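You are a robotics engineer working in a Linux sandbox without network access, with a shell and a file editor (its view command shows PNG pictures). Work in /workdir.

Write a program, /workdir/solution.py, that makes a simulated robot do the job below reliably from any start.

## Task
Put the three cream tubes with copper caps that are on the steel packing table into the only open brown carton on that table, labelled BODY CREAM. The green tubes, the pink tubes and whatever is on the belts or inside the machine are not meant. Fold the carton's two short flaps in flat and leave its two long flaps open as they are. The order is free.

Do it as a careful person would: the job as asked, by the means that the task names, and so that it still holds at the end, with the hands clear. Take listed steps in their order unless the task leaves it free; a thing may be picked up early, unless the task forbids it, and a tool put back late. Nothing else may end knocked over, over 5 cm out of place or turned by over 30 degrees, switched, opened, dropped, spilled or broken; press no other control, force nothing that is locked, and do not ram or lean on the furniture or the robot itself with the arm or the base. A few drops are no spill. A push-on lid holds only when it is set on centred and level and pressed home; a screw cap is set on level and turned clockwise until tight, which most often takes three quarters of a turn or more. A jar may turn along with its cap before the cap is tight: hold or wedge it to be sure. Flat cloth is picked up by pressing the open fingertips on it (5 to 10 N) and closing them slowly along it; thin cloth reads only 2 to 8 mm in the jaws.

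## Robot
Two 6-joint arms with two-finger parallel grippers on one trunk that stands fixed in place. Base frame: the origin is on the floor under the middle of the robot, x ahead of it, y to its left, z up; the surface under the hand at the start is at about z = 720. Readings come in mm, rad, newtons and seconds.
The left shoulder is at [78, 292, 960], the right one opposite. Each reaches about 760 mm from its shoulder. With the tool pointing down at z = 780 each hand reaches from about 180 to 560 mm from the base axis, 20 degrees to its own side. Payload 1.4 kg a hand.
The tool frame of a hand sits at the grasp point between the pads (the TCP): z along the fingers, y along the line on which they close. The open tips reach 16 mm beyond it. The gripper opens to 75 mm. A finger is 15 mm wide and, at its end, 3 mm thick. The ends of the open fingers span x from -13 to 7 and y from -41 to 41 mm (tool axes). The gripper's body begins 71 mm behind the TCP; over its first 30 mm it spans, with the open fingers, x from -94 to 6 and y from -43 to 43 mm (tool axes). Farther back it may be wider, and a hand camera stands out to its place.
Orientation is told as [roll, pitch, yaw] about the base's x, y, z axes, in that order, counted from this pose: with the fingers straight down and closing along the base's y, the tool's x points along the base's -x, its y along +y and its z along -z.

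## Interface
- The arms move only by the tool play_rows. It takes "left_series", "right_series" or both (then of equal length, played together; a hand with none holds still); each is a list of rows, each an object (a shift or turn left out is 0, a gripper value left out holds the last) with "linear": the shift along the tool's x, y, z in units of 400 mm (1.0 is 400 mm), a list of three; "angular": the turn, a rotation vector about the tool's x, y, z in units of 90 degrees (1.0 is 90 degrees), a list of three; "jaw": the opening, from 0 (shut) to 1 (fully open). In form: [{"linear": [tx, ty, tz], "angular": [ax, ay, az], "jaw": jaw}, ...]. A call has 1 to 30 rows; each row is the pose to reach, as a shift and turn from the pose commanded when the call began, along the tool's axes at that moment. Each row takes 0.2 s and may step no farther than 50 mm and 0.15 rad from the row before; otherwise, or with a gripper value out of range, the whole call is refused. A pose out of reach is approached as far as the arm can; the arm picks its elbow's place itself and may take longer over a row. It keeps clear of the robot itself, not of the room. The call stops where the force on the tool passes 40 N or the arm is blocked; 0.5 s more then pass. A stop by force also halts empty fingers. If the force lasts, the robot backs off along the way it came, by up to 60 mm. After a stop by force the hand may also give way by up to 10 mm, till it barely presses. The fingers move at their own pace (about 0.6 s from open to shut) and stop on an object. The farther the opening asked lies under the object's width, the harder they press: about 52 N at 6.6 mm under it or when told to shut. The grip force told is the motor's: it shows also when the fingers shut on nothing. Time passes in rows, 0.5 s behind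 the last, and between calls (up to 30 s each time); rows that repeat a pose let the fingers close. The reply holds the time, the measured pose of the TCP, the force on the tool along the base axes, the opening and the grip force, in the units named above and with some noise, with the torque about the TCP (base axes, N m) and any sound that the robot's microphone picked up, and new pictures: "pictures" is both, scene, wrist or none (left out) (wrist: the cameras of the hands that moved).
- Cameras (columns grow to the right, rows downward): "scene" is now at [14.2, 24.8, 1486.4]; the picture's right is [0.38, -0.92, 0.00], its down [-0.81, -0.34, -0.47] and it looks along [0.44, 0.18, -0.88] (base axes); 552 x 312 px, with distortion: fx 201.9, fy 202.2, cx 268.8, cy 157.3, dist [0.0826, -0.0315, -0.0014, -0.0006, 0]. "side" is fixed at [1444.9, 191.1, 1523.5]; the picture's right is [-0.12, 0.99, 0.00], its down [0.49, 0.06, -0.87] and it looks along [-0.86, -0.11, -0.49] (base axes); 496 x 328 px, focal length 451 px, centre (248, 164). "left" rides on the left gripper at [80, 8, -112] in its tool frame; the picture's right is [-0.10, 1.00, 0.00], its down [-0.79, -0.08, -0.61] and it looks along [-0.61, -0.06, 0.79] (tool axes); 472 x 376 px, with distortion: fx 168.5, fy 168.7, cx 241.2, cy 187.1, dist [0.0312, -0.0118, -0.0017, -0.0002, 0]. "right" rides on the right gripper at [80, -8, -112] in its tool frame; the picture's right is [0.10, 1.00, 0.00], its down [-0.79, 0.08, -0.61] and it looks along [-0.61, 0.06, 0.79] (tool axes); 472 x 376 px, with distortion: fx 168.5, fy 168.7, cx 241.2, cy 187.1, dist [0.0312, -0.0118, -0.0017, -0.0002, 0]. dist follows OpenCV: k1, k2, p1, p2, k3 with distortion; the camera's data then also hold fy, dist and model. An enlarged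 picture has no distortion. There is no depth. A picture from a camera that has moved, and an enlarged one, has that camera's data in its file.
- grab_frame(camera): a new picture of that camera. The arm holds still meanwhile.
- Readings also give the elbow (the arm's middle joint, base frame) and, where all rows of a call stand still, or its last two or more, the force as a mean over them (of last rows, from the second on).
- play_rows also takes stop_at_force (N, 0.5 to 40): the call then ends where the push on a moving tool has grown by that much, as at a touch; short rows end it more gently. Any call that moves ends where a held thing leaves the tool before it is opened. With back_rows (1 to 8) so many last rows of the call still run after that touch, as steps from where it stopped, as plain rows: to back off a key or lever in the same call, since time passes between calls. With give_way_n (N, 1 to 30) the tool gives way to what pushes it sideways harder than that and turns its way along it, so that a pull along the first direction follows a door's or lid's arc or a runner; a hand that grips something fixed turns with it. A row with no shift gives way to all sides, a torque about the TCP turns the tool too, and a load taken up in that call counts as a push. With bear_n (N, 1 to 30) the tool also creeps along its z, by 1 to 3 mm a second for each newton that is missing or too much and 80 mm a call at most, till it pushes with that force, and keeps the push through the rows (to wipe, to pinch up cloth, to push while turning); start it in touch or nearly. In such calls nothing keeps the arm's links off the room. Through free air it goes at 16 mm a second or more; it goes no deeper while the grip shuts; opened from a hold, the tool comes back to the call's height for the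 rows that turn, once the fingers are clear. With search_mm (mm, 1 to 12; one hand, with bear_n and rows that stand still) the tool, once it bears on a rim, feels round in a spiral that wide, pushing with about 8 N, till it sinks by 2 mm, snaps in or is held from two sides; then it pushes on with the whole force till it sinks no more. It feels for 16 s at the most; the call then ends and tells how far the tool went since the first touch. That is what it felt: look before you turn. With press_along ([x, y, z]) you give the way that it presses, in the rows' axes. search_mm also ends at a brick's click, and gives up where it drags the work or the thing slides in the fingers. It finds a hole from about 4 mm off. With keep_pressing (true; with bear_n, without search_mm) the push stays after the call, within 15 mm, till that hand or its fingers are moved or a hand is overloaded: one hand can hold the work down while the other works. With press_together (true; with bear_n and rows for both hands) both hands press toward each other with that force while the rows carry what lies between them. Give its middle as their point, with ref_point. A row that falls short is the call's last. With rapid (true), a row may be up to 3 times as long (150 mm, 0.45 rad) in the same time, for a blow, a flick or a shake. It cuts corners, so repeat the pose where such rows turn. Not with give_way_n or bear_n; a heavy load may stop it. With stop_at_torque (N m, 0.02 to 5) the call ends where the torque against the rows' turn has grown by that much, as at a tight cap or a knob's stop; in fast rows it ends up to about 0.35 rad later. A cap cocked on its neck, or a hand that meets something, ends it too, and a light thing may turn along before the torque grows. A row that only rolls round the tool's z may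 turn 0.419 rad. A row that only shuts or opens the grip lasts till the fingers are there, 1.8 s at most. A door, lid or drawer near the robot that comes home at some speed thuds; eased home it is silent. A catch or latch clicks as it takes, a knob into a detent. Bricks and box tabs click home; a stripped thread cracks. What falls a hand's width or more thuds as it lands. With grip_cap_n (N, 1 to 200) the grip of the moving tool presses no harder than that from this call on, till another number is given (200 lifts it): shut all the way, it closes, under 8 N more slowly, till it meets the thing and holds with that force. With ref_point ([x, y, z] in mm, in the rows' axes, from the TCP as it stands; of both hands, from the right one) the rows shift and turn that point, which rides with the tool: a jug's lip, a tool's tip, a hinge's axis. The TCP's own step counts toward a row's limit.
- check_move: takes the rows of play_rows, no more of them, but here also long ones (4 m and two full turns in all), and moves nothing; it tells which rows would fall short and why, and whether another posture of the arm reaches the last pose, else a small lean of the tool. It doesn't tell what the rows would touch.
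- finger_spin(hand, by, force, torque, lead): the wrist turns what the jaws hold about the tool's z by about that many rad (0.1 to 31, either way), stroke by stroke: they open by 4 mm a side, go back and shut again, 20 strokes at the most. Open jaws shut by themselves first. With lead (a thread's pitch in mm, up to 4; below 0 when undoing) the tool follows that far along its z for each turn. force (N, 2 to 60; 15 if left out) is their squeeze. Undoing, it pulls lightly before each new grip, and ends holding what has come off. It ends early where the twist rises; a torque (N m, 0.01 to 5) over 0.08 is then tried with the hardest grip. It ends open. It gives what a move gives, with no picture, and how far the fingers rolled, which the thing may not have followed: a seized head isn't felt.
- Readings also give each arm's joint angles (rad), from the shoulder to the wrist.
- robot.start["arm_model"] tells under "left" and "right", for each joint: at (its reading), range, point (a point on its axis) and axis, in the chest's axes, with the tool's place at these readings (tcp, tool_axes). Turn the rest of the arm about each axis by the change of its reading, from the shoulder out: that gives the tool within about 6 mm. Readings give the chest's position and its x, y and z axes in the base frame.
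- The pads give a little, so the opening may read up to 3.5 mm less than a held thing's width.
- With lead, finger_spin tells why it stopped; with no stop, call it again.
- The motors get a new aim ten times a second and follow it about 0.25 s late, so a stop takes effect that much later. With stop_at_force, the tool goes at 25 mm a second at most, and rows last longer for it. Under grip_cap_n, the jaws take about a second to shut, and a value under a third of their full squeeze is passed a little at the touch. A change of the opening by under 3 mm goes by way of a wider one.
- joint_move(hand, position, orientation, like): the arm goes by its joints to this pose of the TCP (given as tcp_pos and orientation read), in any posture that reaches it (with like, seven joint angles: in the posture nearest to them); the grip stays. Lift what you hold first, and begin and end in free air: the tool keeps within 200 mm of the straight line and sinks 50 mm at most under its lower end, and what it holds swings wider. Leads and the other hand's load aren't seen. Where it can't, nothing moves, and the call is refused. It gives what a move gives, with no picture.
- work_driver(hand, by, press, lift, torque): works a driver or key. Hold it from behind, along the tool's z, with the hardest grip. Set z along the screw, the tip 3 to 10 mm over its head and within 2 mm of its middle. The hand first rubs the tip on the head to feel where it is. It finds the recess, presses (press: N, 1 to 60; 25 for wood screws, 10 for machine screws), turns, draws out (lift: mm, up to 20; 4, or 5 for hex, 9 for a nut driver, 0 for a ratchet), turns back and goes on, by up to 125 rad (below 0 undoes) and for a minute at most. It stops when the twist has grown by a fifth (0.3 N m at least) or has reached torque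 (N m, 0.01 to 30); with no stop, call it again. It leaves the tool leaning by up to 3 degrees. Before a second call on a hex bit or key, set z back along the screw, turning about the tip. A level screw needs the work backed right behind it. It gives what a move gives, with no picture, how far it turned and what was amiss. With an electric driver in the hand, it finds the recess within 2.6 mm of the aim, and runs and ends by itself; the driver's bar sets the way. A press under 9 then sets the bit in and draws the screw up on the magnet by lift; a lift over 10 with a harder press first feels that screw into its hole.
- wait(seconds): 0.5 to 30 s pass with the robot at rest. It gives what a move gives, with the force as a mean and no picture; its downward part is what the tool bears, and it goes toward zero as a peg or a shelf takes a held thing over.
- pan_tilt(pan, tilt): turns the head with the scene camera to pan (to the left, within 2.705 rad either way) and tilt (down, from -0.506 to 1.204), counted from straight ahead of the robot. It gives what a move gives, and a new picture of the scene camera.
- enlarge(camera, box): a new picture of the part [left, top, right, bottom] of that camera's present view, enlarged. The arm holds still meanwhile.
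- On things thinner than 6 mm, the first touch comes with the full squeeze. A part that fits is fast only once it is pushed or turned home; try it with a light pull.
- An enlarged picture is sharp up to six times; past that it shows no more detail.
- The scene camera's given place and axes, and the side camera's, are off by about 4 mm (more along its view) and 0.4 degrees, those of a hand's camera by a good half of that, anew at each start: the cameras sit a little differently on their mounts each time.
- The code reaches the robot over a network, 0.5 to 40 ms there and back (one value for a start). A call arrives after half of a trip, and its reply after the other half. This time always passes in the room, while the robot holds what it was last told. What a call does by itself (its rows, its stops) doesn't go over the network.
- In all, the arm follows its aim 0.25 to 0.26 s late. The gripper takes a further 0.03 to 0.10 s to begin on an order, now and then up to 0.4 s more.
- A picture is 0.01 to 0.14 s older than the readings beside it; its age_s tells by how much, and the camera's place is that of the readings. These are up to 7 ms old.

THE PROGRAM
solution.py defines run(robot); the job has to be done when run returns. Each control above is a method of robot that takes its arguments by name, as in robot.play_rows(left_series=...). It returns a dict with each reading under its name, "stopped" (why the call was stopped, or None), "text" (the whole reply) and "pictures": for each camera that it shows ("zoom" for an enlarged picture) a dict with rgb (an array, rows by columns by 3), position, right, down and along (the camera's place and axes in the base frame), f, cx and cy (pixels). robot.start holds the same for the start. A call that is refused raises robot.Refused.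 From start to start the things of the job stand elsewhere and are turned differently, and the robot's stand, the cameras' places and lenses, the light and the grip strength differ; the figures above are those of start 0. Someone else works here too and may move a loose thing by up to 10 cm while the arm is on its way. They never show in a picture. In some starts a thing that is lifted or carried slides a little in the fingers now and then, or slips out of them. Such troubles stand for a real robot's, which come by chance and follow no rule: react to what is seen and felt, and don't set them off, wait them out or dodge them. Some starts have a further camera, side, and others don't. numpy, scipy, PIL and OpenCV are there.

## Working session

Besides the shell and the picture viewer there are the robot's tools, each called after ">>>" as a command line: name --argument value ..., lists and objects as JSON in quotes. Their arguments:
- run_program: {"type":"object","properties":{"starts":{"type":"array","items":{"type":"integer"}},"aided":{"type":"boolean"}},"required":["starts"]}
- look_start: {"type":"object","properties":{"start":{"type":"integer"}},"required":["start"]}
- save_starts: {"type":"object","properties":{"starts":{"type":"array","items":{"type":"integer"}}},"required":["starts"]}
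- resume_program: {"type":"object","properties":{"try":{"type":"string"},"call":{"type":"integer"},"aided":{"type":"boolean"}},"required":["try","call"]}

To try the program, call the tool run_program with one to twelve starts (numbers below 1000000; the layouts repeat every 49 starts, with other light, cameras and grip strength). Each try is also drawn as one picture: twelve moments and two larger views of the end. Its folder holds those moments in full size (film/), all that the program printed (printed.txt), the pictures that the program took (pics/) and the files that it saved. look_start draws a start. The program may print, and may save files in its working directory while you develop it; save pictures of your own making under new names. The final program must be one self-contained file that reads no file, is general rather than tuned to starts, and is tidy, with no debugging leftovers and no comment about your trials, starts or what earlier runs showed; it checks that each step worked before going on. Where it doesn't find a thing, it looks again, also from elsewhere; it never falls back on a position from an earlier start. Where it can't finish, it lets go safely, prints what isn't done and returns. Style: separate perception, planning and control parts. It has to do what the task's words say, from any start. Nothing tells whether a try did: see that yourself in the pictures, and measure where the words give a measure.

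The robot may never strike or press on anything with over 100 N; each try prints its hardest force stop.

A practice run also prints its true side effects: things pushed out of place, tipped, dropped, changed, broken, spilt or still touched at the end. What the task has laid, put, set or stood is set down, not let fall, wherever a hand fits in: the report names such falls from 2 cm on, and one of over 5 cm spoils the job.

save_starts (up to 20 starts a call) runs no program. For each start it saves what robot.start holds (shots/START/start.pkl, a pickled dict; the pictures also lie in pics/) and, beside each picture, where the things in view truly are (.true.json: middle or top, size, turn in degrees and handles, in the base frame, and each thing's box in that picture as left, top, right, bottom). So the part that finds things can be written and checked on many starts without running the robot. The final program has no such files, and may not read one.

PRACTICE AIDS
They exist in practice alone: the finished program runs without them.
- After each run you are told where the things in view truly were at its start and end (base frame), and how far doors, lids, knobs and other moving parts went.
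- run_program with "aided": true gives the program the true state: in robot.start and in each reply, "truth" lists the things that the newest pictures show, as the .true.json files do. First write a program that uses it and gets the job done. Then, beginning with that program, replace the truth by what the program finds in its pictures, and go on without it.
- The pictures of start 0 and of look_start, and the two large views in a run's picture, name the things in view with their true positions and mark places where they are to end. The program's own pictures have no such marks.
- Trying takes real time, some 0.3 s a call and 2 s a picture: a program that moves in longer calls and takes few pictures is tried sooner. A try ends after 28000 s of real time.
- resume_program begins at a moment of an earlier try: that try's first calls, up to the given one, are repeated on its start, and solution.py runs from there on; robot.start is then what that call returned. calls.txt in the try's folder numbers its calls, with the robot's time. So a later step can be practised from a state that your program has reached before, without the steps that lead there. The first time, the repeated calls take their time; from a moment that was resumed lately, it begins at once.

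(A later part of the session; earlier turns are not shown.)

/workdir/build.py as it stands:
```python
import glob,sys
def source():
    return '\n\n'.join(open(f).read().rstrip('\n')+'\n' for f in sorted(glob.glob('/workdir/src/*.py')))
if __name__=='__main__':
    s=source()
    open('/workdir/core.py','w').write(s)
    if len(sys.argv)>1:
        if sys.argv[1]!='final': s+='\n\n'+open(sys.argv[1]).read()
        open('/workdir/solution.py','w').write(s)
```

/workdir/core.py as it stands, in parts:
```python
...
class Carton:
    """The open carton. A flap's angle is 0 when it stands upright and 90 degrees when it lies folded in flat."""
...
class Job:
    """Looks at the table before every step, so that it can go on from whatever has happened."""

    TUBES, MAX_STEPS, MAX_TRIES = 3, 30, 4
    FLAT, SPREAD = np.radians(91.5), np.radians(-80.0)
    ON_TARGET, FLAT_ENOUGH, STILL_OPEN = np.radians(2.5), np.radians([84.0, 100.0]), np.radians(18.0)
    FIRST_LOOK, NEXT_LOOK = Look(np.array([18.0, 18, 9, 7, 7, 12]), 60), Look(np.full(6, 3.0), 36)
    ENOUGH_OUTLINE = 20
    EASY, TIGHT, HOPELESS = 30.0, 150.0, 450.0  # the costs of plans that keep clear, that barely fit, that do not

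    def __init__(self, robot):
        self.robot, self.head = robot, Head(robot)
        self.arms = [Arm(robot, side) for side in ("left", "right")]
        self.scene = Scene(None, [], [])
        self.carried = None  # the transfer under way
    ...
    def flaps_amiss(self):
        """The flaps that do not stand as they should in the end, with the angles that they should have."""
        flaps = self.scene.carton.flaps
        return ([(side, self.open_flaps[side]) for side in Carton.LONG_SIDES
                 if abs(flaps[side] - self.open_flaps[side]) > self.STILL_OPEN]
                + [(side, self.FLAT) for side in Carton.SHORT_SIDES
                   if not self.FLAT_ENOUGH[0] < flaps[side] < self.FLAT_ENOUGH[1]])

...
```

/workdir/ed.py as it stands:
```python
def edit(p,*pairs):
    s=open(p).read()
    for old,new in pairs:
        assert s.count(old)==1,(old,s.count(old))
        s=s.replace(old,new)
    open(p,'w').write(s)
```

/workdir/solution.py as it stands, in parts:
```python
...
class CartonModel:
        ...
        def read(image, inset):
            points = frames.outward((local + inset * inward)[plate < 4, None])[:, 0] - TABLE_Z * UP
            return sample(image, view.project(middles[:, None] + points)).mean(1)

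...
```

```bash
cd /workdir && python3 - <<'EOF'
from ed import edit
edit('src/50_job.py',
('''    FLAT, SPREAD = np.radians(91.5), np.radians(-80.0)
    ON_TARGET, FLAT_ENOUGH, STILL_OPEN = np.radians(2.5), np.radians([84.0, 100.0]), np.radians(18.0)
''','''    SPREAD, NEARLY_FLAT, FLAT, TOUCH_UP = np.radians([-80.0, 80.0, 91.5, 94.5])
    ON_TARGET, FLAT_ENOUGH, STILL_OPEN = np.radians(2.5), np.radians([87.5, 100.0]), np.radians(18.0)
'''),
('''        """The flaps that do not stand as they should in the end, with the angles that they should have."""
''','''        """The flaps that do not stand as they should in the end, with the angles to push them to.

        A flap that was left nearly flat is aimed a little farther, as the hand's camera sees it edge-on."""
'''),
('''                + [(side, self.FLAT) for side in Carton.SHORT_SIDES
''','''                + [(side, self.TOUCH_UP if flaps[side] > self.NEARLY_FLAT else self.FLAT) for side in Carton.SHORT_SIDES
'''))
EOF
python3 build.py dev_log.py && awk 'length>120' core.py
```

```text
(no output)
```

>>> run_program --starts '[334,333,321,340,341,342,343,344,345,346,347,348]'

```text
start 334: the program ran to its end; ended at 344 s after 170 calls; force stops 0; side effects: none; picture: runs/031_start334/film.png
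truly, at the start (base frame, mm): body cream tube middle [380.0, 304.0, 730.0], turned 0.0 degrees; cardboard carton middle [480.0, -17.0, 777.0], turned -179.0 degrees; body cream tube middle [320.0, -256.0, 730.0], turned 0.0 degrees; body cream tube middle [460.0, -256.0, 730.0], turned 0.0 degrees; left carton flap middle [593.0, -14.0, 859.0], turned to -35.0 degrees (shut 90.0, open 0.0); right carton flap middle [367.0, -20.0, 859.0], turned to -35.0 degrees (shut 90.0, open 0.0); back carton flap middle [482.0, -106.0, 862.0], turned to -35.0 degrees (shut 90.0, open 0.0); front carton flap middle [478.0, 72.0, 862.0], turned to -35.0 degrees (shut 90.0, open 0.0); tube cap middle [380.0, 225.0, 740.0], turned 0.0 degrees; tube cap middle [320.0, -336.0, 740.0], turned 0.0 degrees; tube cap middle [460.0, -335.0, 740.0], turned 0.0 degrees
truly, at the end (base frame, mm): body cream tube middle [493.0, -48.0, 736.0], turned -89.0 degrees; cardboard carton middle [480.0, -17.0, 777.0], turned -178.0 degrees; body cream tube middle [491.0, 25.0, 736.0], turned -90.0 degrees; body cream tube middle [491.0, -12.0, 755.0], turned -90.0 degrees; left carton flap middle [540.0, -16.0, 833.0], turned to 87.9 degrees (shut 90.0, open 0.0); right carton flap middle [419.0, -19.0, 830.0], turned to 92.7 degrees (shut 90.0, open 0.0); tube cap middle [288.0, 627.0, 740.0], turned 178.0 degrees; lot card middle [285.0, -660.0, 721.0], turned -90.0 degrees; foot balm tube middle [290.0, 706.0, 730.0], turned 178.0 degrees; rubber stamp middle [420.0, -630.0, 759.0], turned -85.0 degrees; foot balm tube middle [360.0, 704.0, 730.0], turned -6.0 degrees; tube cap middle [488.0, 629.0, 755.0], turned 90.0 degrees; ink pad middle [410.0, -745.0, 728.0], turned -90.0 degrees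; tube cap middle [368.0, 783.0, 740.0], turned -6.0 degrees; carton belt button middle [580.0, -545.0, 791.0], slid to -0.0 (shut 0.0, open 4.0); tube cap middle [489.0, 730.0, 755.0], turned 90.0 degrees
truly, parts that move: left carton flap turns from 90 (shut) to 0 (open) degrees: -35 at the start, -35 to 87.9 on the way, 87.9 at the end; right carton flap turns from 90 (shut) to 0 (open) degrees: -35 at the start, -78.2 to 92.9 on the way, 92.7 at the end; back carton flap turns from 90 (shut) to 0 (open) degrees: -35 at the start, -35 to -34.9 on the way, -34.9 at the end; front carton flap turns from 90 (shut) to 0 (open) degrees: -35 at the start, -35 to -34.9 on the way, -34.9 at the end; carton belt button slides from 0 (shut) to 4 (open) mm: -0 at the start, -0 to -0 on the way, -0 at the end; tray belt button slides from 0 (shut) to 4 (open) mm: -0 at the start, -0 to -0 on the way, -0 at the end; belt speed switch turns from -40 (shut) to 40 (open) degrees: -40 at the start, -40 to -40 on the way, -40 at the end; front carton flap turns from 90 (shut) to 0 (open) degrees: -34.9 at the start, -34.9 to -34.9 on the way, -34.9 at the end
Done: three tubes packed, both short flaps folded in.

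start 333: the program ran to its end; ended at 388 s after 195 calls; force stops 0; side effects: none; picture: runs/031_start333/film.png
truly, at the start (base frame, mm): body cream tube middle [480.0, 354.0, 730.0], turned 0.0 degrees; cardboard carton middle [518.0, 103.0, 777.0], turned 146.0 degrees; body cream tube middle [420.0, -207.0, 730.0], turned 0.0 degrees; body cream tube middle [560.0, -206.0, 730.0], turned 0.0 degrees; left carton flap middle [612.0, 40.0, 859.0], turned to -35.0 degrees (shut 90.0, open 0.0); right carton flap middle [424.0, 166.0, 859.0], turned to -35.0 degrees (shut 90.0, open 0.0); back carton flap middle [469.0, 29.0, 862.0], turned to -35.0 degrees (shut 90.0, open 0.0); tube cap middle [388.0, 677.0, 740.0], turned 178.0 degrees; tube cap middle [420.0, -286.0, 740.0], turned 0.0 degrees; foot balm tube middle [390.0, 756.0, 730.0], turned 178.0 degrees; tube cap middle [480.0, 275.0, 740.0], turned 0.0 degrees; front carton flap middle [567.0, 177.0, 862.0], turned to -35.0 degrees (shut 90.0, open 0.0); tube cap middle [560.0, -285.0, 740.0], turned 0.0 degrees
truly, at the end (base frame, mm): body cream tube middle [512.0, 83.0, 736.0], turned -122.0 degrees; cardboard carton middle [519.0, 106.0, 777.0], turned 146.0 degrees; body cream tube middle [528.0, 136.0, 736.0], turned 63.0 degrees; body cream tube middle [538.0, 133.0, 760.0], turned -125.0 degrees; left carton flap middle [569.0, 72.0, 832.0], turned to 88.8 degrees (shut 90.0, open 0.0); right carton flap middle [470.0, 140.0, 829.0], turned to 94.0 degrees (shut 90.0, open 0.0); lot card middle [385.0, -610.0, 721.0], turned -90.0 degrees; tube cap middle [388.0, 677.0, 740.0], turned 178.0 degrees; foot balm tube middle [390.0, 756.0, 730.0], turned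 178.0 degrees; rubber stamp middle [520.0, -580.0, 759.0], turned -85.0 degrees
truly, parts that move: left carton flap turns from 90 (shut) to 0 (open) degrees: -35 at the start, -35 to 88.9 on the way, 88.8 at the end; right carton flap turns from 90 (shut) to 0 (open) degrees: -35 at the start, -76.7 to 94 on the way, 94 at the end; back carton flap turns from 90 (shut) to 0 (open) degrees: -35 at the start, -35 to -34.9 on the way, -34.9 at the end; front carton flap turns from 90 (shut) to 0 (open) degrees: -35 at the start, -35 to -34.9 on the way, -34.9 at the end; carton belt button slides from 0 (shut) to 4 (open) mm: -0 at the start, -0 to -0 on the way, -0 at the end; tray belt button slides from 0 (shut) to 4 (open) mm: -0 at the start, -0 to -0 on the way, -0 at the end; belt speed switch turns from -40 (shut) to 40 (open) degrees: -40 at the start, -40 to -40 on the way, -40 at the end; tube belt button slides from 0 (shut) to 4 (open) mm: -0 at the start, -0 to -0 on the way, -0 at the end
Looking again: the carton may have been moved
Looking again: the carton may have been moved
Done: three tubes packed, both short flaps folded in.

start 321: the program ran to its end; ended at 249 s after 139 calls; force stops 0; side effects: none; picture: runs/031_start321/film.png
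truly, at the start (base frame, mm): body cream tube middle [430.0, 354.0, 730.0], turned 0.0 degrees; cardboard carton middle [397.0, 60.0, 777.0], turned -48.0 degrees; body cream tube middle [370.0, -207.0, 730.0], turned 0.0 degrees; body cream tube middle [510.0, -206.0, 730.0], turned 0.0 degrees; left carton flap middle [322.0, 144.0, 859.0], turned to -35.0 degrees (shut 90.0, open 0.0); right carton flap middle [472.0, -24.0, 859.0], turned to -35.0 degrees (shut 90.0, open 0.0); front carton flap middle [331.0, 1.0, 862.0], turned to -35.0 degrees (shut 90.0, open 0.0); back carton flap middle [463.0, 119.0, 862.0], turned to -35.0 degrees (shut 90.0, open 0.0); tube cap middle [430.0, 275.0, 740.0], turned 0.0 degrees; tube cap middle [370.0, -286.0, 740.0], turned 0.0 degrees; tube cap middle [510.0, -285.0, 740.0], turned 0.0 degrees
truly, at the end (base frame, mm): body cream tube middle [359.0, 27.0, 747.0], turned -136.0 degrees; cardboard carton middle [397.0, 60.0, 777.0], turned -48.0 degrees; body cream tube middle [380.0, 53.0, 736.0], turned 34.0 degrees; body cream tube middle [424.0, 92.0, 738.0], turned 42.0 degrees; left carton flap middle [357.0, 104.0, 832.0], turned to 88.6 degrees (shut 90.0, open 0.0); right carton flap middle [437.0, 15.0, 831.0], turned to 90.5 degrees (shut 90.0, open 0.0); lot card middle [335.0, -610.0, 721.0], turned -90.0 degrees; tube cap middle [338.0, 677.0, 740.0], turned 178.0 degrees; rubber stamp middle [470.0, -580.0, 759.0], turned -85.0 degrees; foot balm tube middle [340.0, 756.0, 730.0], turned 178.0 degrees; ink pad middle [460.0, -695.0, 728.0], turned -90.0 degrees; foot balm tube middle [410.0, 754.0, 730.0], turned -6.0 degrees
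truly, parts that move: left carton flap turns from 90 (shut) to 0 (open) degrees: -35 at the start, -35 to 88.6 on the way, 88.6 at the end; right carton flap turns from 90 (shut) to 0 (open) degrees: -35 at the start, -35 to 90.7 on the way, 90.5 at the end; front carton flap turns from 90 (shut) to 0 (open) degrees: -35 at the start, -35 to -34.9 on the way, -34.9 at the end; back carton flap turns from 90 (shut) to 0 (open) degrees: -35 at the start, -35 to -34.6 on the way, -34.6 at the end; carton belt button slides from 0 (shut) to 4 (open) mm: -0 at the start, -0 to -0 on the way, -0 at the end; tray belt button slides from 0 (shut) to 4 (open) mm: -0 at the start, -0 to -0 on the way, -0 at the end; belt speed switch turns from -40 (shut) to 40 (open) degrees: -40 at the start, -40 to -40 on the way, -40 at the end; front folder spindle knob turns from 0 (shut) to 180 (open) degrees: 0 at the start, 0 to 0 on the way, 0 at the end
Done: three tubes packed, both short flaps folded in.

start 340: the program ran to its end; ended at 319 s after 154 calls; force stops 0; side effects: none; picture: runs/031_start340/film.png
truly, at the start (base frame, mm): body cream tube middle [480.0, 354.0, 730.0], turned 0.0 degrees; cardboard carton middle [442.0, 81.0, 777.0], turned -138.0 degrees; body cream tube middle [420.0, -207.0, 730.0], turned 0.0 degrees; body cream tube middle [560.0, -206.0, 730.0], turned 0.0 degrees; left carton flap middle [526.0, 156.0, 859.0], turned to -35.0 degrees (shut 90.0, open 0.0); right carton flap middle [358.0, 6.0, 859.0], turned to -35.0 degrees (shut 90.0, open 0.0); back carton flap middle [501.0, 15.0, 862.0], turned to -35.0 degrees (shut 90.0, open 0.0); front carton flap middle [383.0, 147.0, 862.0], turned to -35.0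 degrees (shut 90.0, open 0.0); tube cap middle [388.0, 677.0, 740.0], turned 178.0 degrees; tube cap middle [420.0, -286.0, 740.0], turned 0.0 degrees; foot balm tube middle [390.0, 756.0, 730.0], turned 178.0 degrees; tube cap middle [480.0, 275.0, 740.0], turned 0.0 degrees
truly, at the end (base frame, mm): body cream tube middle [455.0, 64.0, 736.0], turned 133.0 degrees; cardboard carton middle [442.0, 83.0, 777.0], turned -138.0 degrees; body cream tube middle [465.0, 59.0, 758.0], turned -52.0 degrees; body cream tube middle [434.0, 110.0, 736.0], turned -43.0 degrees; left carton flap middle [487.0, 124.0, 832.0], turned to 89.5 degrees (shut 90.0, open 0.0); right carton flap middle [398.0, 43.0, 832.0], turned to 89.2 degrees (shut 90.0, open 0.0); lot card middle [385.0, -610.0, 721.0], turned -90.0 degrees; tube cap middle [388.0, 677.0, 740.0], turned 178.0 degrees; foot balm tube middle [390.0, 756.0, 730.0], turned 178.0 degrees; rubber stamp middle [520.0, -580.0, 759.0], turned -85.0 degrees; ink pad middle [510.0, -695.0, 728.0], turned -90.0 degrees
truly, parts that move: left carton flap turns from 90 (shut) to 0 (open) degrees: -35 at the start, -35 to 89.8 on the way, 89.5 at the end; right carton flap turns from 90 (shut) to 0 (open) degrees: -35 at the start, -75.2 to 89.2 on the way, 89.2 at the end; back carton flap turns from 90 (shut) to 0 (open) degrees: -35 at the start, -35 to -34.9 on the way, -34.9 at the end; front carton flap turns from 90 (shut) to 0 (open) degrees: -35 at the start, -35 to -34.9 on the way, -34.9 at the end; tray belt button slides from 0 (shut) to 4 (open) mm: -0 at the start, -0 to -0 on the way, -0 at the end; belt speed switch turns from -40 (shut) to 40 (open) degrees: -40 at the start, -40 to -40 on the way,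 -40 at the end; tube belt button slides from 0 (shut) to 4 (open) mm: -0 at the start, -0 to -0 on the way, -0 at the end; reject gate switch turns from -40 (shut) to 40 (open) degrees: -40 at the start, -40 to -40 on the way, -40 at the end
Done: three tubes packed, both short flaps folded in.

start 341: the program ran to its end; ended at 311 s after 158 calls; force stops 0; side effects: none; picture: runs/031_start341/film.png
truly, at the start (base frame, mm): body cream tube middle [480.0, 304.0, 730.0], turned 0.0 degrees; cardboard carton middle [461.0, -15.0, 777.0], turned 64.0 degrees; body cream tube middle [420.0, -257.0, 730.0], turned 0.0 degrees; body cream tube middle [560.0, -256.0, 730.0], turned 0.0 degrees; left carton flap middle [412.0, -116.0, 859.0], turned to -35.0 degrees (shut 90.0, open 0.0); right carton flap middle [510.0, 86.0, 859.0], turned to -35.0 degrees (shut 90.0, open 0.0); back carton flap middle [381.0, 24.0, 862.0], turned to -35.0 degrees (shut 90.0, open 0.0); front carton flap middle [541.0, -54.0, 862.0], turned to -35.0 degrees (shut 90.0, open 0.0); tube cap middle [420.0, -336.0, 740.0], turned 0.0 degrees; tube cap middle [480.0, 225.0, 740.0], turned 0.0 degrees; tube cap middle [560.0, -335.0, 740.0], turned 0.0 degrees
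truly, at the end (base frame, mm): body cream tube middle [467.0, -18.0, 758.0], turned 163.0 degrees; cardboard carton middle [462.0, -16.0, 777.0], turned 64.0 degrees; body cream tube middle [491.0, -15.0, 736.0], turned -25.0 degrees; body cream tube middle [437.0, 11.0, 736.0], turned -25.0 degrees; left carton flap middle [436.0, -70.0, 833.0], turned to 88.0 degrees (shut 90.0, open 0.0); right carton flap middle [489.0, 38.0, 831.0], turned to 90.6 degrees (shut 90.0, open 0.0); tube cap middle [388.0, 627.0, 740.0], turned 178.0 degrees; lot card middle [385.0, -660.0, 721.0], turned -90.0 degrees; foot balm tube middle [390.0, 706.0, 730.0], turned 178.0 degrees; foot balm tube middle [460.0, 704.0, 730.0], turned -6.0 degrees; rubber stamp middle [520.0, -630.0, 759.0], turned -85.0 degrees
truly, parts that move: left carton flap turns from 90 (shut) to 0 (open) degrees: -35 at the start, -77.8 to 88 on the way, 88 at the end; right carton flap turns from 90 (shut) to 0 (open) degrees: -35 at the start, -35 to 90.7 on the way, 90.6 at the end; back carton flap turns from 90 (shut) to 0 (open) degrees: -35 at the start, -35 to -34.9 on the way, -34.9 at the end; front carton flap turns from 90 (shut) to 0 (open) degrees: -35 at the start, -35 to -34.9 on the way, -34.9 at the end; carton belt button slides from 0 (shut) to 4 (open) mm: -0 at the start, -0 to -0 on the way, -0 at the end; tray belt button slides from 0 (shut) to 4 (open) mm: -0 at the start, -0 to -0 on the way, -0 at the end; belt speed switch turns from -40 (shut) to 40 (open) degrees: -40 at the start, -40 to -40 on the way, -40 at the end
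Done: three tubes packed, both short flaps folded in.

start 342: the program ran to its end; ended at 326 s after 158 calls; force stops 0; side effects: none; picture: runs/031_start342/film.png
truly, at the start (base frame, mm): body cream tube middle [580.0, 304.0, 730.0], turned 0.0 degrees; cardboard carton middle [532.0, 39.0, 777.0], turned 8.0 degrees; body cream tube middle [520.0, -257.0, 730.0], turned 0.0 degrees; body cream tube middle [660.0, -256.0, 730.0], turned 0.0 degrees; left carton flap middle [420.0, 23.0, 859.0], turned to -35.0 degrees (shut 90.0, open 0.0); right carton flap middle [644.0, 55.0, 859.0], turned to -35.0 degrees (shut 90.0, open 0.0); front carton flap middle [545.0, -49.0, 862.0], turned to -35.0 degrees (shut 90.0, open 0.0); back carton flap middle [519.0, 127.0, 862.0], turned to -35.0 degrees (shut 90.0, open 0.0); tube cap middle [488.0, 627.0, 740.0], turned 178.0 degrees; foot balm tube middle [490.0, 706.0, 730.0], turned 178.0 degrees
truly, at the end (base frame, mm): body cream tube middle [545.0, 12.0, 736.0], turned -79.0 degrees; cardboard carton middle [531.0, 41.0, 777.0], turned 8.0 degrees; body cream tube middle [536.0, 61.0, 736.0], turned -73.0 degrees; body cream tube middle [551.0, 24.0, 756.0], turned -85.0 degrees; left carton flap middle [472.0, 33.0, 832.0], turned to 89.3 degrees (shut 90.0, open 0.0); right carton flap middle [591.0, 50.0, 832.0], turned to 89.6 degrees (shut 90.0, open 0.0); tube cap middle [488.0, 627.0, 740.0], turned 178.0 degrees; lot card middle [485.0, -660.0, 721.0], turned -90.0 degrees; foot balm tube middle [490.0, 706.0, 730.0], turned 178.0 degrees
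truly, parts that move: left carton flap turns from 90 (shut) to 0 (open) degrees: -35 at the start, -78.4 to 89.5 on the way, 89.3 at the end; right carton flap turns from 90 (shut) to 0 (open) degrees: -35 at the start, -35 to 89.6 on the way, 89.6 at the end; front carton flap turns from 90 (shut) to 0 (open) degrees: -35 at the start, -35 to -34.9 on the way, -34.9 at the end; back carton flap turns from 90 (shut) to 0 (open) degrees: -35 at the start, -35 to -34.9 on the way, -34.9 at the end; carton belt button slides from 0 (shut) to 4 (open) mm: -0 at the start, -0 to -0 on the way, -0 at the end; tray belt button slides from 0 (shut) to 4 (open) mm: -0 at the start, -0 to -0 on the way, -0 at the end; belt speed switch turns from -40 (shut) to 40 (open) degrees: -40 at the start, -40 to -40 on the way, -40 at the end; tube belt button slides from 0 (shut) to 4 (open) mm: -0 at the start, -0 to -0 on the way, -0 at the end
Done: three tubes packed, both short flaps folded in.

start 343: the program ran to its end; ended at 332 s after 162 calls; force stops 0; side effects: none; picture: runs/031_start343/film.png
truly, at the start (base frame, mm): body cream tube middle [430.0, 354.0, 730.0], turned 0.0 degrees; cardboard carton middle [506.0, 96.0, 777.0], turned 175.0 degrees; body cream tube middle [370.0, -207.0, 730.0], turned 0.0 degrees; body cream tube middle [510.0, -206.0, 730.0], turned 0.0 degrees; left carton flap middle [618.0, 87.0, 859.0], turned to -35.0 degrees (shut 90.0, open 0.0); right carton flap middle [394.0, 105.0, 859.0], turned to -35.0 degrees (shut 90.0, open 0.0); front carton flap middle [513.0, 184.0, 862.0], turned to -35.0 degrees (shut 90.0, open 0.0); back carton flap middle [499.0, 7.0, 862.0], turned to -35.0 degrees (shut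 90.0, open 0.0); tube cap middle [430.0, 275.0, 740.0], turned 0.0 degrees; tube cap middle [370.0, -286.0, 740.0], turned 0.0 degrees; tube cap middle [510.0, -285.0, 740.0], turned 0.0 degrees
truly, at the end (base frame, mm): body cream tube middle [510.0, 71.0, 736.0], turned -93.0 degrees; cardboard carton middle [505.0, 99.0, 777.0], turned 175.0 degrees; body cream tube middle [513.0, 124.0, 736.0], turned -90.0 degrees; body cream tube middle [522.0, 92.0, 756.0], turned -95.0 degrees; left carton flap middle [565.0, 94.0, 831.0], turned to 91.5 degrees (shut 90.0, open 0.0); right carton flap middle [445.0, 104.0, 833.0], turned to 87.8 degrees (shut 90.0, open 0.0); lot card middle [335.0, -610.0, 721.0], turned -90.0 degrees; tube cap middle [338.0, 677.0, 740.0], turned 178.0 degrees; rubber stamp middle [470.0, -580.0, 759.0], turned -85.0 degrees; foot balm tube middle [340.0, 756.0, 730.0], turned 178.0 degrees; ink pad middle [460.0, -695.0, 728.0], turned -90.0 degrees; foot balm tube middle [410.0, 754.0, 730.0], turned -6.0 degrees
truly, parts that move: left carton flap turns from 90 (shut) to 0 (open) degrees: -35 at the start, -35 to 91.5 on the way, 91.5 at the end; right carton flap turns from 90 (shut) to 0 (open) degrees: -35 at the start, -77.9 to 88 on the way, 87.8 at the end; front carton flap turns from 90 (shut) to 0 (open) degrees: -35 at the start, -35 to -34.9 on the way, -34.9 at the end; back carton flap turns from 90 (shut) to 0 (open) degrees: -35 at the start, -35 to -34.9 on the way, -34.9 at the end; carton belt button slides from 0 (shut) to 4 (open) mm: -0 at the start, -0 to -0 on the way, -0 at the end; tray belt button slides from 0 (shut) to 4 (open) mm: -0 at the start, -0 to -0 on the way, -0 at the end; belt speed switch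 turns from -40 (shut) to 40 (open) degrees: -40 at the start, -40 to -40 on the way, -40 at the end; tube belt button slides from 0 (shut) to 4 (open) mm: -0 at the start, -0 to -0 on the way, -0 at the end
Done: three tubes packed, both short flaps folded in.

start 344: the program ran to its end; ended at 336 s after 180 calls; force stops 0; side effects: none; picture: runs/031_start344/film.png
truly, at the start (base frame, mm): body cream tube middle [430.0, 354.0, 730.0], turned 0.0 degrees; cardboard carton middle [457.0, 103.0, 777.0], turned -75.0 degrees; body cream tube middle [370.0, -206.0, 730.0], turned 0.0 degrees; body cream tube middle [510.0, -206.0, 730.0], turned 0.0 degrees; left carton flap middle [427.0, 212.0, 859.0], turned to -35.0 degrees (shut 90.0, open 0.0); right carton flap middle [487.0, -6.0, 859.0], turned to -35.0 degrees (shut 90.0, open 0.0); tube cap middle [370.0, -286.0, 740.0], turned 0.0 degrees; tube cap middle [510.0, -285.0, 740.0], turned 0.0 degrees; front carton flap middle [372.0, 79.0, 862.0], turned to -35.0 degrees (shut 90.0, open 0.0); back carton flap middle [542.0, 127.0, 862.0], turned to -35.0 degrees (shut 90.0, open 0.0); carton belt button middle [630.0, -495.0, 791.0], slid to -0.0 (shut 0.0, open 4.0); rubber stamp middle [470.0, -580.0, 759.0], turned -85.0 degrees; tube cap middle [430.0, 275.0, 740.0], turned 0.0 degrees; lot card middle [335.0, -610.0, 721.0], turned -90.0 degrees; tray belt button middle [630.0, -555.0, 791.0], slid to -0.0 (shut 0.0, open 4.0); belt speed switch middle [711.0, -525.0, 800.0], turned to -40.0 degrees (shut -40.0, open 40.0)
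truly, at the end (base frame, mm): body cream tube middle [431.0, 87.0, 736.0], turned -167.0 degrees; cardboard carton middle [456.0, 105.0, 777.0], turned -75.0 degrees; body cream tube middle [492.0, 115.0, 759.0], turned 14.0 degrees; body cream tube middle [485.0, 107.0, 736.0], turned -166.0 degrees; left carton flap middle [440.0, 163.0, 832.0], turned to 89.6 degrees (shut 90.0, open 0.0); right carton flap middle [472.0, 47.0, 832.0], turned to 89.8 degrees (shut 90.0, open 0.0); lot card middle [335.0, -610.0, 721.0], turned -90.0 degrees; tube cap middle [337.0, 677.0, 740.0], turned 178.0 degrees; rubber stamp middle [470.0, -580.0, 759.0], turned -85.0 degrees; foot balm tube middle [340.0, 756.0, 730.0], turned 178.0 degrees; ink pad middle [460.0, -695.0, 728.0], turned -90.0 degrees; foot balm tube middle [409.0, 754.0, 730.0], turned -6.0 degrees
truly, parts that move: left carton flap turns from 90 (shut) to 0 (open) degrees: -35 at the start, -78.2 to 89.8 on the way, 89.6 at the end; right carton flap turns from 90 (shut) to 0 (open) degrees: -35 at the start, -81.8 to 89.8 on the way, 89.8 at the end; front carton flap turns from 90 (shut) to 0 (open) degrees: -35 at the start, -35 to -34.9 on the way, -34.9 at the end; back carton flap turns from 90 (shut) to 0 (open) degrees: -35 at the start, -35 to -34.9 on the way, -34.9 at the end; carton belt button slides from 0 (shut) to 4 (open) mm: -0 at the start, -0 to -0 on the way, -0 at the end; tray belt button slides from 0 (shut) to 4 (open) mm: -0 at the start, -0 to -0 on the way, -0 at the end; belt speed switch turns from -40 (shut) to 40 (open) degrees: -40 at the start, -40 to -40 on the way, -40 at the end
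Done: three tubes packed, both short flaps folded in.

start 345: the program ran to its end; ended at 309 s after 164 calls; force stops 0; side effects: none; picture: runs/031_start345/film.png
truly, at the start (base frame, mm): body cream tube middle [430.0, 404.0, 730.0], turned 0.0 degrees; cardboard carton middle [413.0, 114.0, 777.0], turned -159.0 degrees; body cream tube middle [370.0, -156.0, 730.0], turned 0.0 degrees; body cream tube middle [510.0, -156.0, 730.0], turned 0.0 degrees; left carton flap middle [518.0, 154.0, 859.0], turned to -35.0 degrees (shut 90.0, open 0.0); right carton flap middle [308.0, 74.0, 859.0], turned to -35.0 degrees (shut 90.0, open 0.0); tube cap middle [370.0, -236.0, 740.0], turned 0.0 degrees; front carton flap middle [381.0, 197.0, 862.0], turned to -35.0 degrees (shut 90.0, open 0.0); tube cap middle [510.0, -235.0, 740.0], turned 0.0 degrees; rubber stamp middle [470.0, -530.0, 759.0], turned -85.0 degrees; carton belt button middle [630.0, -445.0, 791.0], slid to -0.0 (shut 0.0, open 4.0); back carton flap middle [445.0, 31.0, 862.0], turned to -35.0 degrees (shut 90.0, open 0.0); lot card middle [335.0, -560.0, 721.0], turned -90.0 degrees; tube cap middle [430.0, 325.0, 740.0], turned 0.0 degrees; tray belt button middle [630.0, -505.0, 791.0], slid to -0.0 (shut 0.0, open 4.0); tube belt button middle [630.0, -565.0, 791.0], slid to -0.0 (shut 0.0, open 4.0)
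truly, at the end (base frame, mm): body cream tube middle [421.0, 84.0, 736.0], turned 109.0 degrees; cardboard carton middle [413.0, 113.0, 777.0], turned -159.0 degrees; body cream tube middle [416.0, 104.0, 758.0], turned -50.0 degrees; body cream tube middle [412.0, 141.0, 736.0], turned -70.0 degrees; left carton flap middle [469.0, 135.0, 832.0], turned to 89.8 degrees (shut 90.0, open 0.0); right carton flap middle [357.0, 91.0, 831.0], turned to 91.5 degrees (shut 90.0, open 0.0); lot card middle [335.0, -560.0, 721.0], turned -90.0 degrees; tube cap middle [337.0, 727.0, 740.0], turned 178.0 degrees; rubber stamp middle [470.0, -530.0, 759.0], turned -85.0 degrees; ink pad middle [460.0, -645.0, 728.0], turned -90.0 degrees; front carton flap middle [381.0, 196.0, 862.0], turned to -34.9 degrees (shut 90.0, open 0.0); foot balm tube middle [340.0, 806.0, 730.0], turned 178.0 degrees
truly, parts that move: left carton flap turns from 90 (shut) to 0 (open) degrees: -35 at the start, -35 to 90 on the way, 89.8 at the end; right carton flap turns from 90 (shut) to 0 (open) degrees: -35 at the start, -78.9 to 91.5 on the way, 91.5 at the end; front carton flap turns from 90 (shut) to 0 (open) degrees: -35 at the start, -35 to -34.9 on the way, -34.9 at the end; carton belt button slides from 0 (shut) to 4 (open) mm: -0 at the start, -0 to -0 on the way, -0 at the end; back carton flap turns from 90 (shut) to 0 (open) degrees: -35 at the start, -35 to -34.9 on the way, -34.9 at the end; tray belt button slides from 0 (shut) to 4 (open) mm: -0 at the start, -0 to -0 on the way, -0 at the end; tube belt button slides from 0 (shut) to 4 (open) mm: -0 at the start, -0 to -0 on the way, -0 at the end; belt speed switch turns from -40 (shut) to 40 (open) degrees: -40 at the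 start, -40 to -40 on the way, -40 at the end
Done: three tubes packed, both short flaps folded in.

start 346: the program ran to its end; ended at 333 s after 169 calls; force stops 0; side effects: none; picture: runs/031_start346/film.png
truly, at the start (base frame, mm): body cream tube middle [430.0, 354.0, 730.0], turned 0.0 degrees; cardboard carton middle [367.0, 122.0, 777.0], turned -23.0 degrees; body cream tube middle [370.0, -207.0, 730.0], turned 0.0 degrees; body cream tube middle [510.0, -206.0, 730.0], turned 0.0 degrees; left carton flap middle [264.0, 167.0, 859.0], turned to -35.0 degrees (shut 90.0, open 0.0); right carton flap middle [471.0, 77.0, 859.0], turned to -35.0 degrees (shut 90.0, open 0.0); back carton flap middle [402.0, 203.0, 862.0], turned to -35.0 degrees (shut 90.0, open 0.0); front carton flap middle [332.0, 40.0, 862.0], turned to -35.0 degrees (shut 90.0, open 0.0); tube cap middle [430.0, 275.0, 740.0], turned 0.0 degrees; tube cap middle [370.0, -286.0, 740.0], turned 0.0 degrees; tube cap middle [510.0, -285.0, 740.0], turned 0.0 degrees
truly, at the end (base frame, mm): body cream tube middle [362.0, 90.0, 736.0], turned -114.0 degrees; cardboard carton middle [367.0, 122.0, 777.0], turned -23.0 degrees; body cream tube middle [389.0, 152.0, 736.0], turned -112.0 degrees; body cream tube middle [364.0, 117.0, 754.0], turned 74.0 degrees; left carton flap middle [312.0, 146.0, 833.0], turned to 87.6 degrees (shut 90.0, open 0.0); right carton flap middle [422.0, 98.0, 831.0], turned to 91.0 degrees (shut 90.0, open 0.0); lot card middle [335.0, -610.0, 721.0], turned -90.0 degrees; tube cap middle [338.0, 677.0, 740.0], turned 178.0 degrees; foot balm tube middle [340.0, 756.0, 730.0], turned 178.0 degrees; rubber stamp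 middle [470.0, -580.0, 759.0], turned -85.0 degrees; ink pad middle [460.0, -695.0, 728.0], turned -90.0 degrees; back carton flap middle [402.0, 203.0, 862.0], turned to -34.9 degrees (shut 90.0, open 0.0); foot balm tube middle [410.0, 754.0, 730.0], turned -6.0 degrees
truly, parts that move: left carton flap turns from 90 (shut) to 0 (open) degrees: -35 at the start, -35 to 87.9 on the way, 87.6 at the end; right carton flap turns from 90 (shut) to 0 (open) degrees: -35 at the start, -71.1 to 91 on the way, 91 at the end; back carton flap turns from 90 (shut) to 0 (open) degrees: -35 at the start, -35 to -34.9 on the way, -34.9 at the end; front carton flap turns from 90 (shut) to 0 (open) degrees: -35 at the start, -35 to -34.9 on the way, -34.9 at the end; carton belt button slides from 0 (shut) to 4 (open) mm: -0 at the start, -0 to -0 on the way, -0 at the end; tray belt button slides from 0 (shut) to 4 (open) mm: -0 at the start, -0 to -0 on the way, -0 at the end; belt speed switch turns from -40 (shut) to 40 (open) degrees: -40 at the start, -40 to -40 on the way, -40 at the end; tube belt button slides from 0 (shut) to 4 (open) mm: -0 at the start, -0 to -0 on the way, -0 at the end
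Looking again: the carton may have been moved
Done: three tubes packed, both short flaps folded in.

start 347: the program ran to its end; ended at 325 s after 158 calls; force stops 0; side effects: none; picture: runs/031_start347/film.png
truly, at the start (base frame, mm): body cream tube middle [430.0, 304.0, 730.0], turned 0.0 degrees; cardboard carton middle [423.0, 54.0, 777.0], turned -134.0 degrees; body cream tube middle [370.0, -257.0, 730.0], turned 0.0 degrees; body cream tube middle [510.0, -256.0, 730.0], turned 0.0 degrees; left carton flap middle [501.0, 135.0, 859.0], turned to -35.0 degrees (shut 90.0, open 0.0); right carton flap middle [345.0, -27.0, 859.0], turned to -35.0 degrees (shut 90.0, open 0.0); front carton flap middle [359.0, 115.0, 862.0], turned to -35.0 degrees (shut 90.0, open 0.0); back carton flap middle [487.0, -8.0, 862.0], turned to -35.0 degrees (shut 90.0, open 0.0); tube cap middle [338.0, 627.0, 740.0], turned 178.0 degrees; foot balm tube middle [340.0, 706.0, 730.0], turned 178.0 degrees; tube cap middle [370.0, -336.0, 740.0], turned 0.0 degrees; foot balm tube middle [410.0, 704.0, 730.0], turned -6.0 degrees; tube cap middle [430.0, 225.0, 740.0], turned 0.0 degrees; tube cap middle [538.0, 629.0, 755.0], turned 90.0 degrees
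truly, at the end (base frame, mm): body cream tube middle [449.0, 42.0, 736.0], turned -43.0 degrees; cardboard carton middle [425.0, 53.0, 777.0], turned -133.0 degrees; body cream tube middle [409.0, 85.0, 736.0], turned -43.0 degrees; body cream tube middle [428.0, 49.0, 758.0], turned 143.0 degrees; left carton flap middle [466.0, 96.0, 832.0], turned to 88.5 degrees (shut 90.0, open 0.0); right carton flap middle [384.0, 9.0, 832.0], turned to 88.3 degrees (shut 90.0, open 0.0); tube cap middle [338.0, 627.0, 740.0], turned 178.0 degrees; lot card middle [335.0, -660.0, 721.0], turned -90.0 degrees; foot balm tube middle [340.0, 706.0, 730.0], turned 178.0 degrees; rubber stamp middle [470.0, -630.0, 759.0], turned -85.0 degrees; foot balm tube middle [410.0, 704.0, 730.0], turned -6.0 degrees; tube cap middle [418.0, 783.0, 740.0], turned -6.0 degrees; ink pad middle [460.0, -745.0, 728.0], turned -90.0 degrees; tube cap middle [538.0, 629.0, 755.0], turned 90.0 degrees
truly, parts that move: left carton flap turns from 90 (shut) to 0 (open) degrees: -35 at the start, -35 to 88.7 on the way, 88.5 at the end; right carton flap turns from 90 (shut) to 0 (open) degrees: -35 at the start, -78.4 to 88.3 on the way, 88.3 at the end; front carton flap turns from 90 (shut) to 0 (open) degrees: -35 at the start, -35 to -34.9 on the way, -34.9 at the end; back carton flap turns from 90 (shut) to 0 (open) degrees: -35 at the start, -35 to -34.9 on the way, -34.9 at the end; carton belt button slides from 0 (shut) to 4 (open) mm: -0 at the start, -0 to -0 on the way, -0 at the end; tray belt button slides from 0 (shut) to 4 (open) mm: -0 at the start, -0 to -0 on the way, -0 at the end; belt speed switch turns from -40 (shut) to 40 (open) degrees: -40 at the start, -40 to -40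 on the way, -40 at the end
Done: three tubes packed, both short flaps folded in.

start 348: the program ran to its end; ended at 269 s after 140 calls; force stops 0; side effects: none; picture: runs/031_start348/film.png
truly, at the start (base frame, mm): body cream tube middle [480.0, 354.0, 730.0], turned 0.0 degrees; cardboard carton middle [524.0, 27.0, 777.0], turned -84.0 degrees; body cream tube middle [420.0, -206.0, 730.0], turned 0.0 degrees; body cream tube middle [560.0, -206.0, 730.0], turned 0.0 degrees; left carton flap middle [512.0, 139.0, 859.0], turned to -35.0 degrees (shut 90.0, open 0.0); right carton flap middle [536.0, -85.0, 859.0], turned to -35.0 degrees (shut 90.0, open 0.0); front carton flap middle [436.0, 17.0, 862.0], turned to -35.0 degrees (shut 90.0, open 0.0); tube cap middle [420.0, -286.0, 740.0], turned 0.0 degrees; tube cap middle [387.0, 677.0, 740.0], turned 178.0 degrees; tube cap middle [480.0, 275.0, 740.0], turned 0.0 degrees; foot balm tube middle [390.0, 756.0, 730.0], turned 178.0 degrees; back carton flap middle [612.0, 37.0, 862.0], turned to -35.0 degrees (shut 90.0, open 0.0)
truly, at the end (base frame, mm): body cream tube middle [472.0, 35.0, 745.0], turned -174.0 degrees; cardboard carton middle [521.0, 27.0, 777.0], turned -84.0 degrees; body cream tube middle [555.0, 14.0, 755.0], turned -172.0 degrees; body cream tube middle [543.0, 21.0, 736.0], turned -173.0 degrees; left carton flap middle [514.0, 87.0, 832.0], turned to 88.4 degrees (shut 90.0, open 0.0); right carton flap middle [528.0, -32.0, 832.0], turned to 88.6 degrees (shut 90.0, open 0.0); lot card middle [385.0, -610.0, 721.0], turned -90.0 degrees; tube cap middle [387.0, 677.0, 740.0], turned 178.0 degrees; foot balm tube middle [390.0, 756.0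, 730.0], turned 178.0 degrees; rubber stamp middle [520.0, -580.0, 759.0], turned -85.0 degrees; ink pad middle [510.0, -695.0, 728.0], turned -90.0 degrees
truly, parts that move: left carton flap turns from 90 (shut) to 0 (open) degrees: -35 at the start, -35 to 88.6 on the way, 88.4 at the end; right carton flap turns from 90 (shut) to 0 (open) degrees: -35 at the start, -35 to 88.6 on the way, 88.6 at the end; front carton flap turns from 90 (shut) to 0 (open) degrees: -35 at the start, -35 to -34.9 on the way, -34.9 at the end; back carton flap turns from 90 (shut) to 0 (open) degrees: -35 at the start, -35 to -34.9 on the way, -34.9 at the end; carton belt button slides from 0 (shut) to 4 (open) mm: -0 at the start, -0 to -0 on the way, -0 at the end; tray belt button slides from 0 (shut) to 4 (open) mm: -0 at the start, -0 to -0 on the way, -0 at the end; belt speed switch turns from -40 (shut) to 40 (open) degrees: -40 at the start, -40 to -40 on the way, -40 at the end
Done: three tubes packed, both short flaps folded in.
```

```bash
cd /workdir && cp solution.py solution_devlog_031.py && python3 build.py final && wc solution.py && awk 'length>120' solution.py && grep -n -i -E "open\(|pickle|json|truth|debug|start [0-9]|trial|run [0-9]|\.save|imwrite" solution.py; python3 -c "import ast;ast.parse(open('solution.py').read())"; python3 -m pyflakes solution.py 2>&1 | head
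```

```text
 1650  9492 81991 solution.py
119:        trials = np.array([x - np.linalg.solve(normal + d * eye, gradient) for d in dampings])
120:        costs = np.sum(residuals(trials) ** 2, axis=1)
124:        x, damping, gain, cost = trials[best], max(dampings[best], 1e-4), cost - costs[best], costs[best]
python3.13: No module named pyflakes
```

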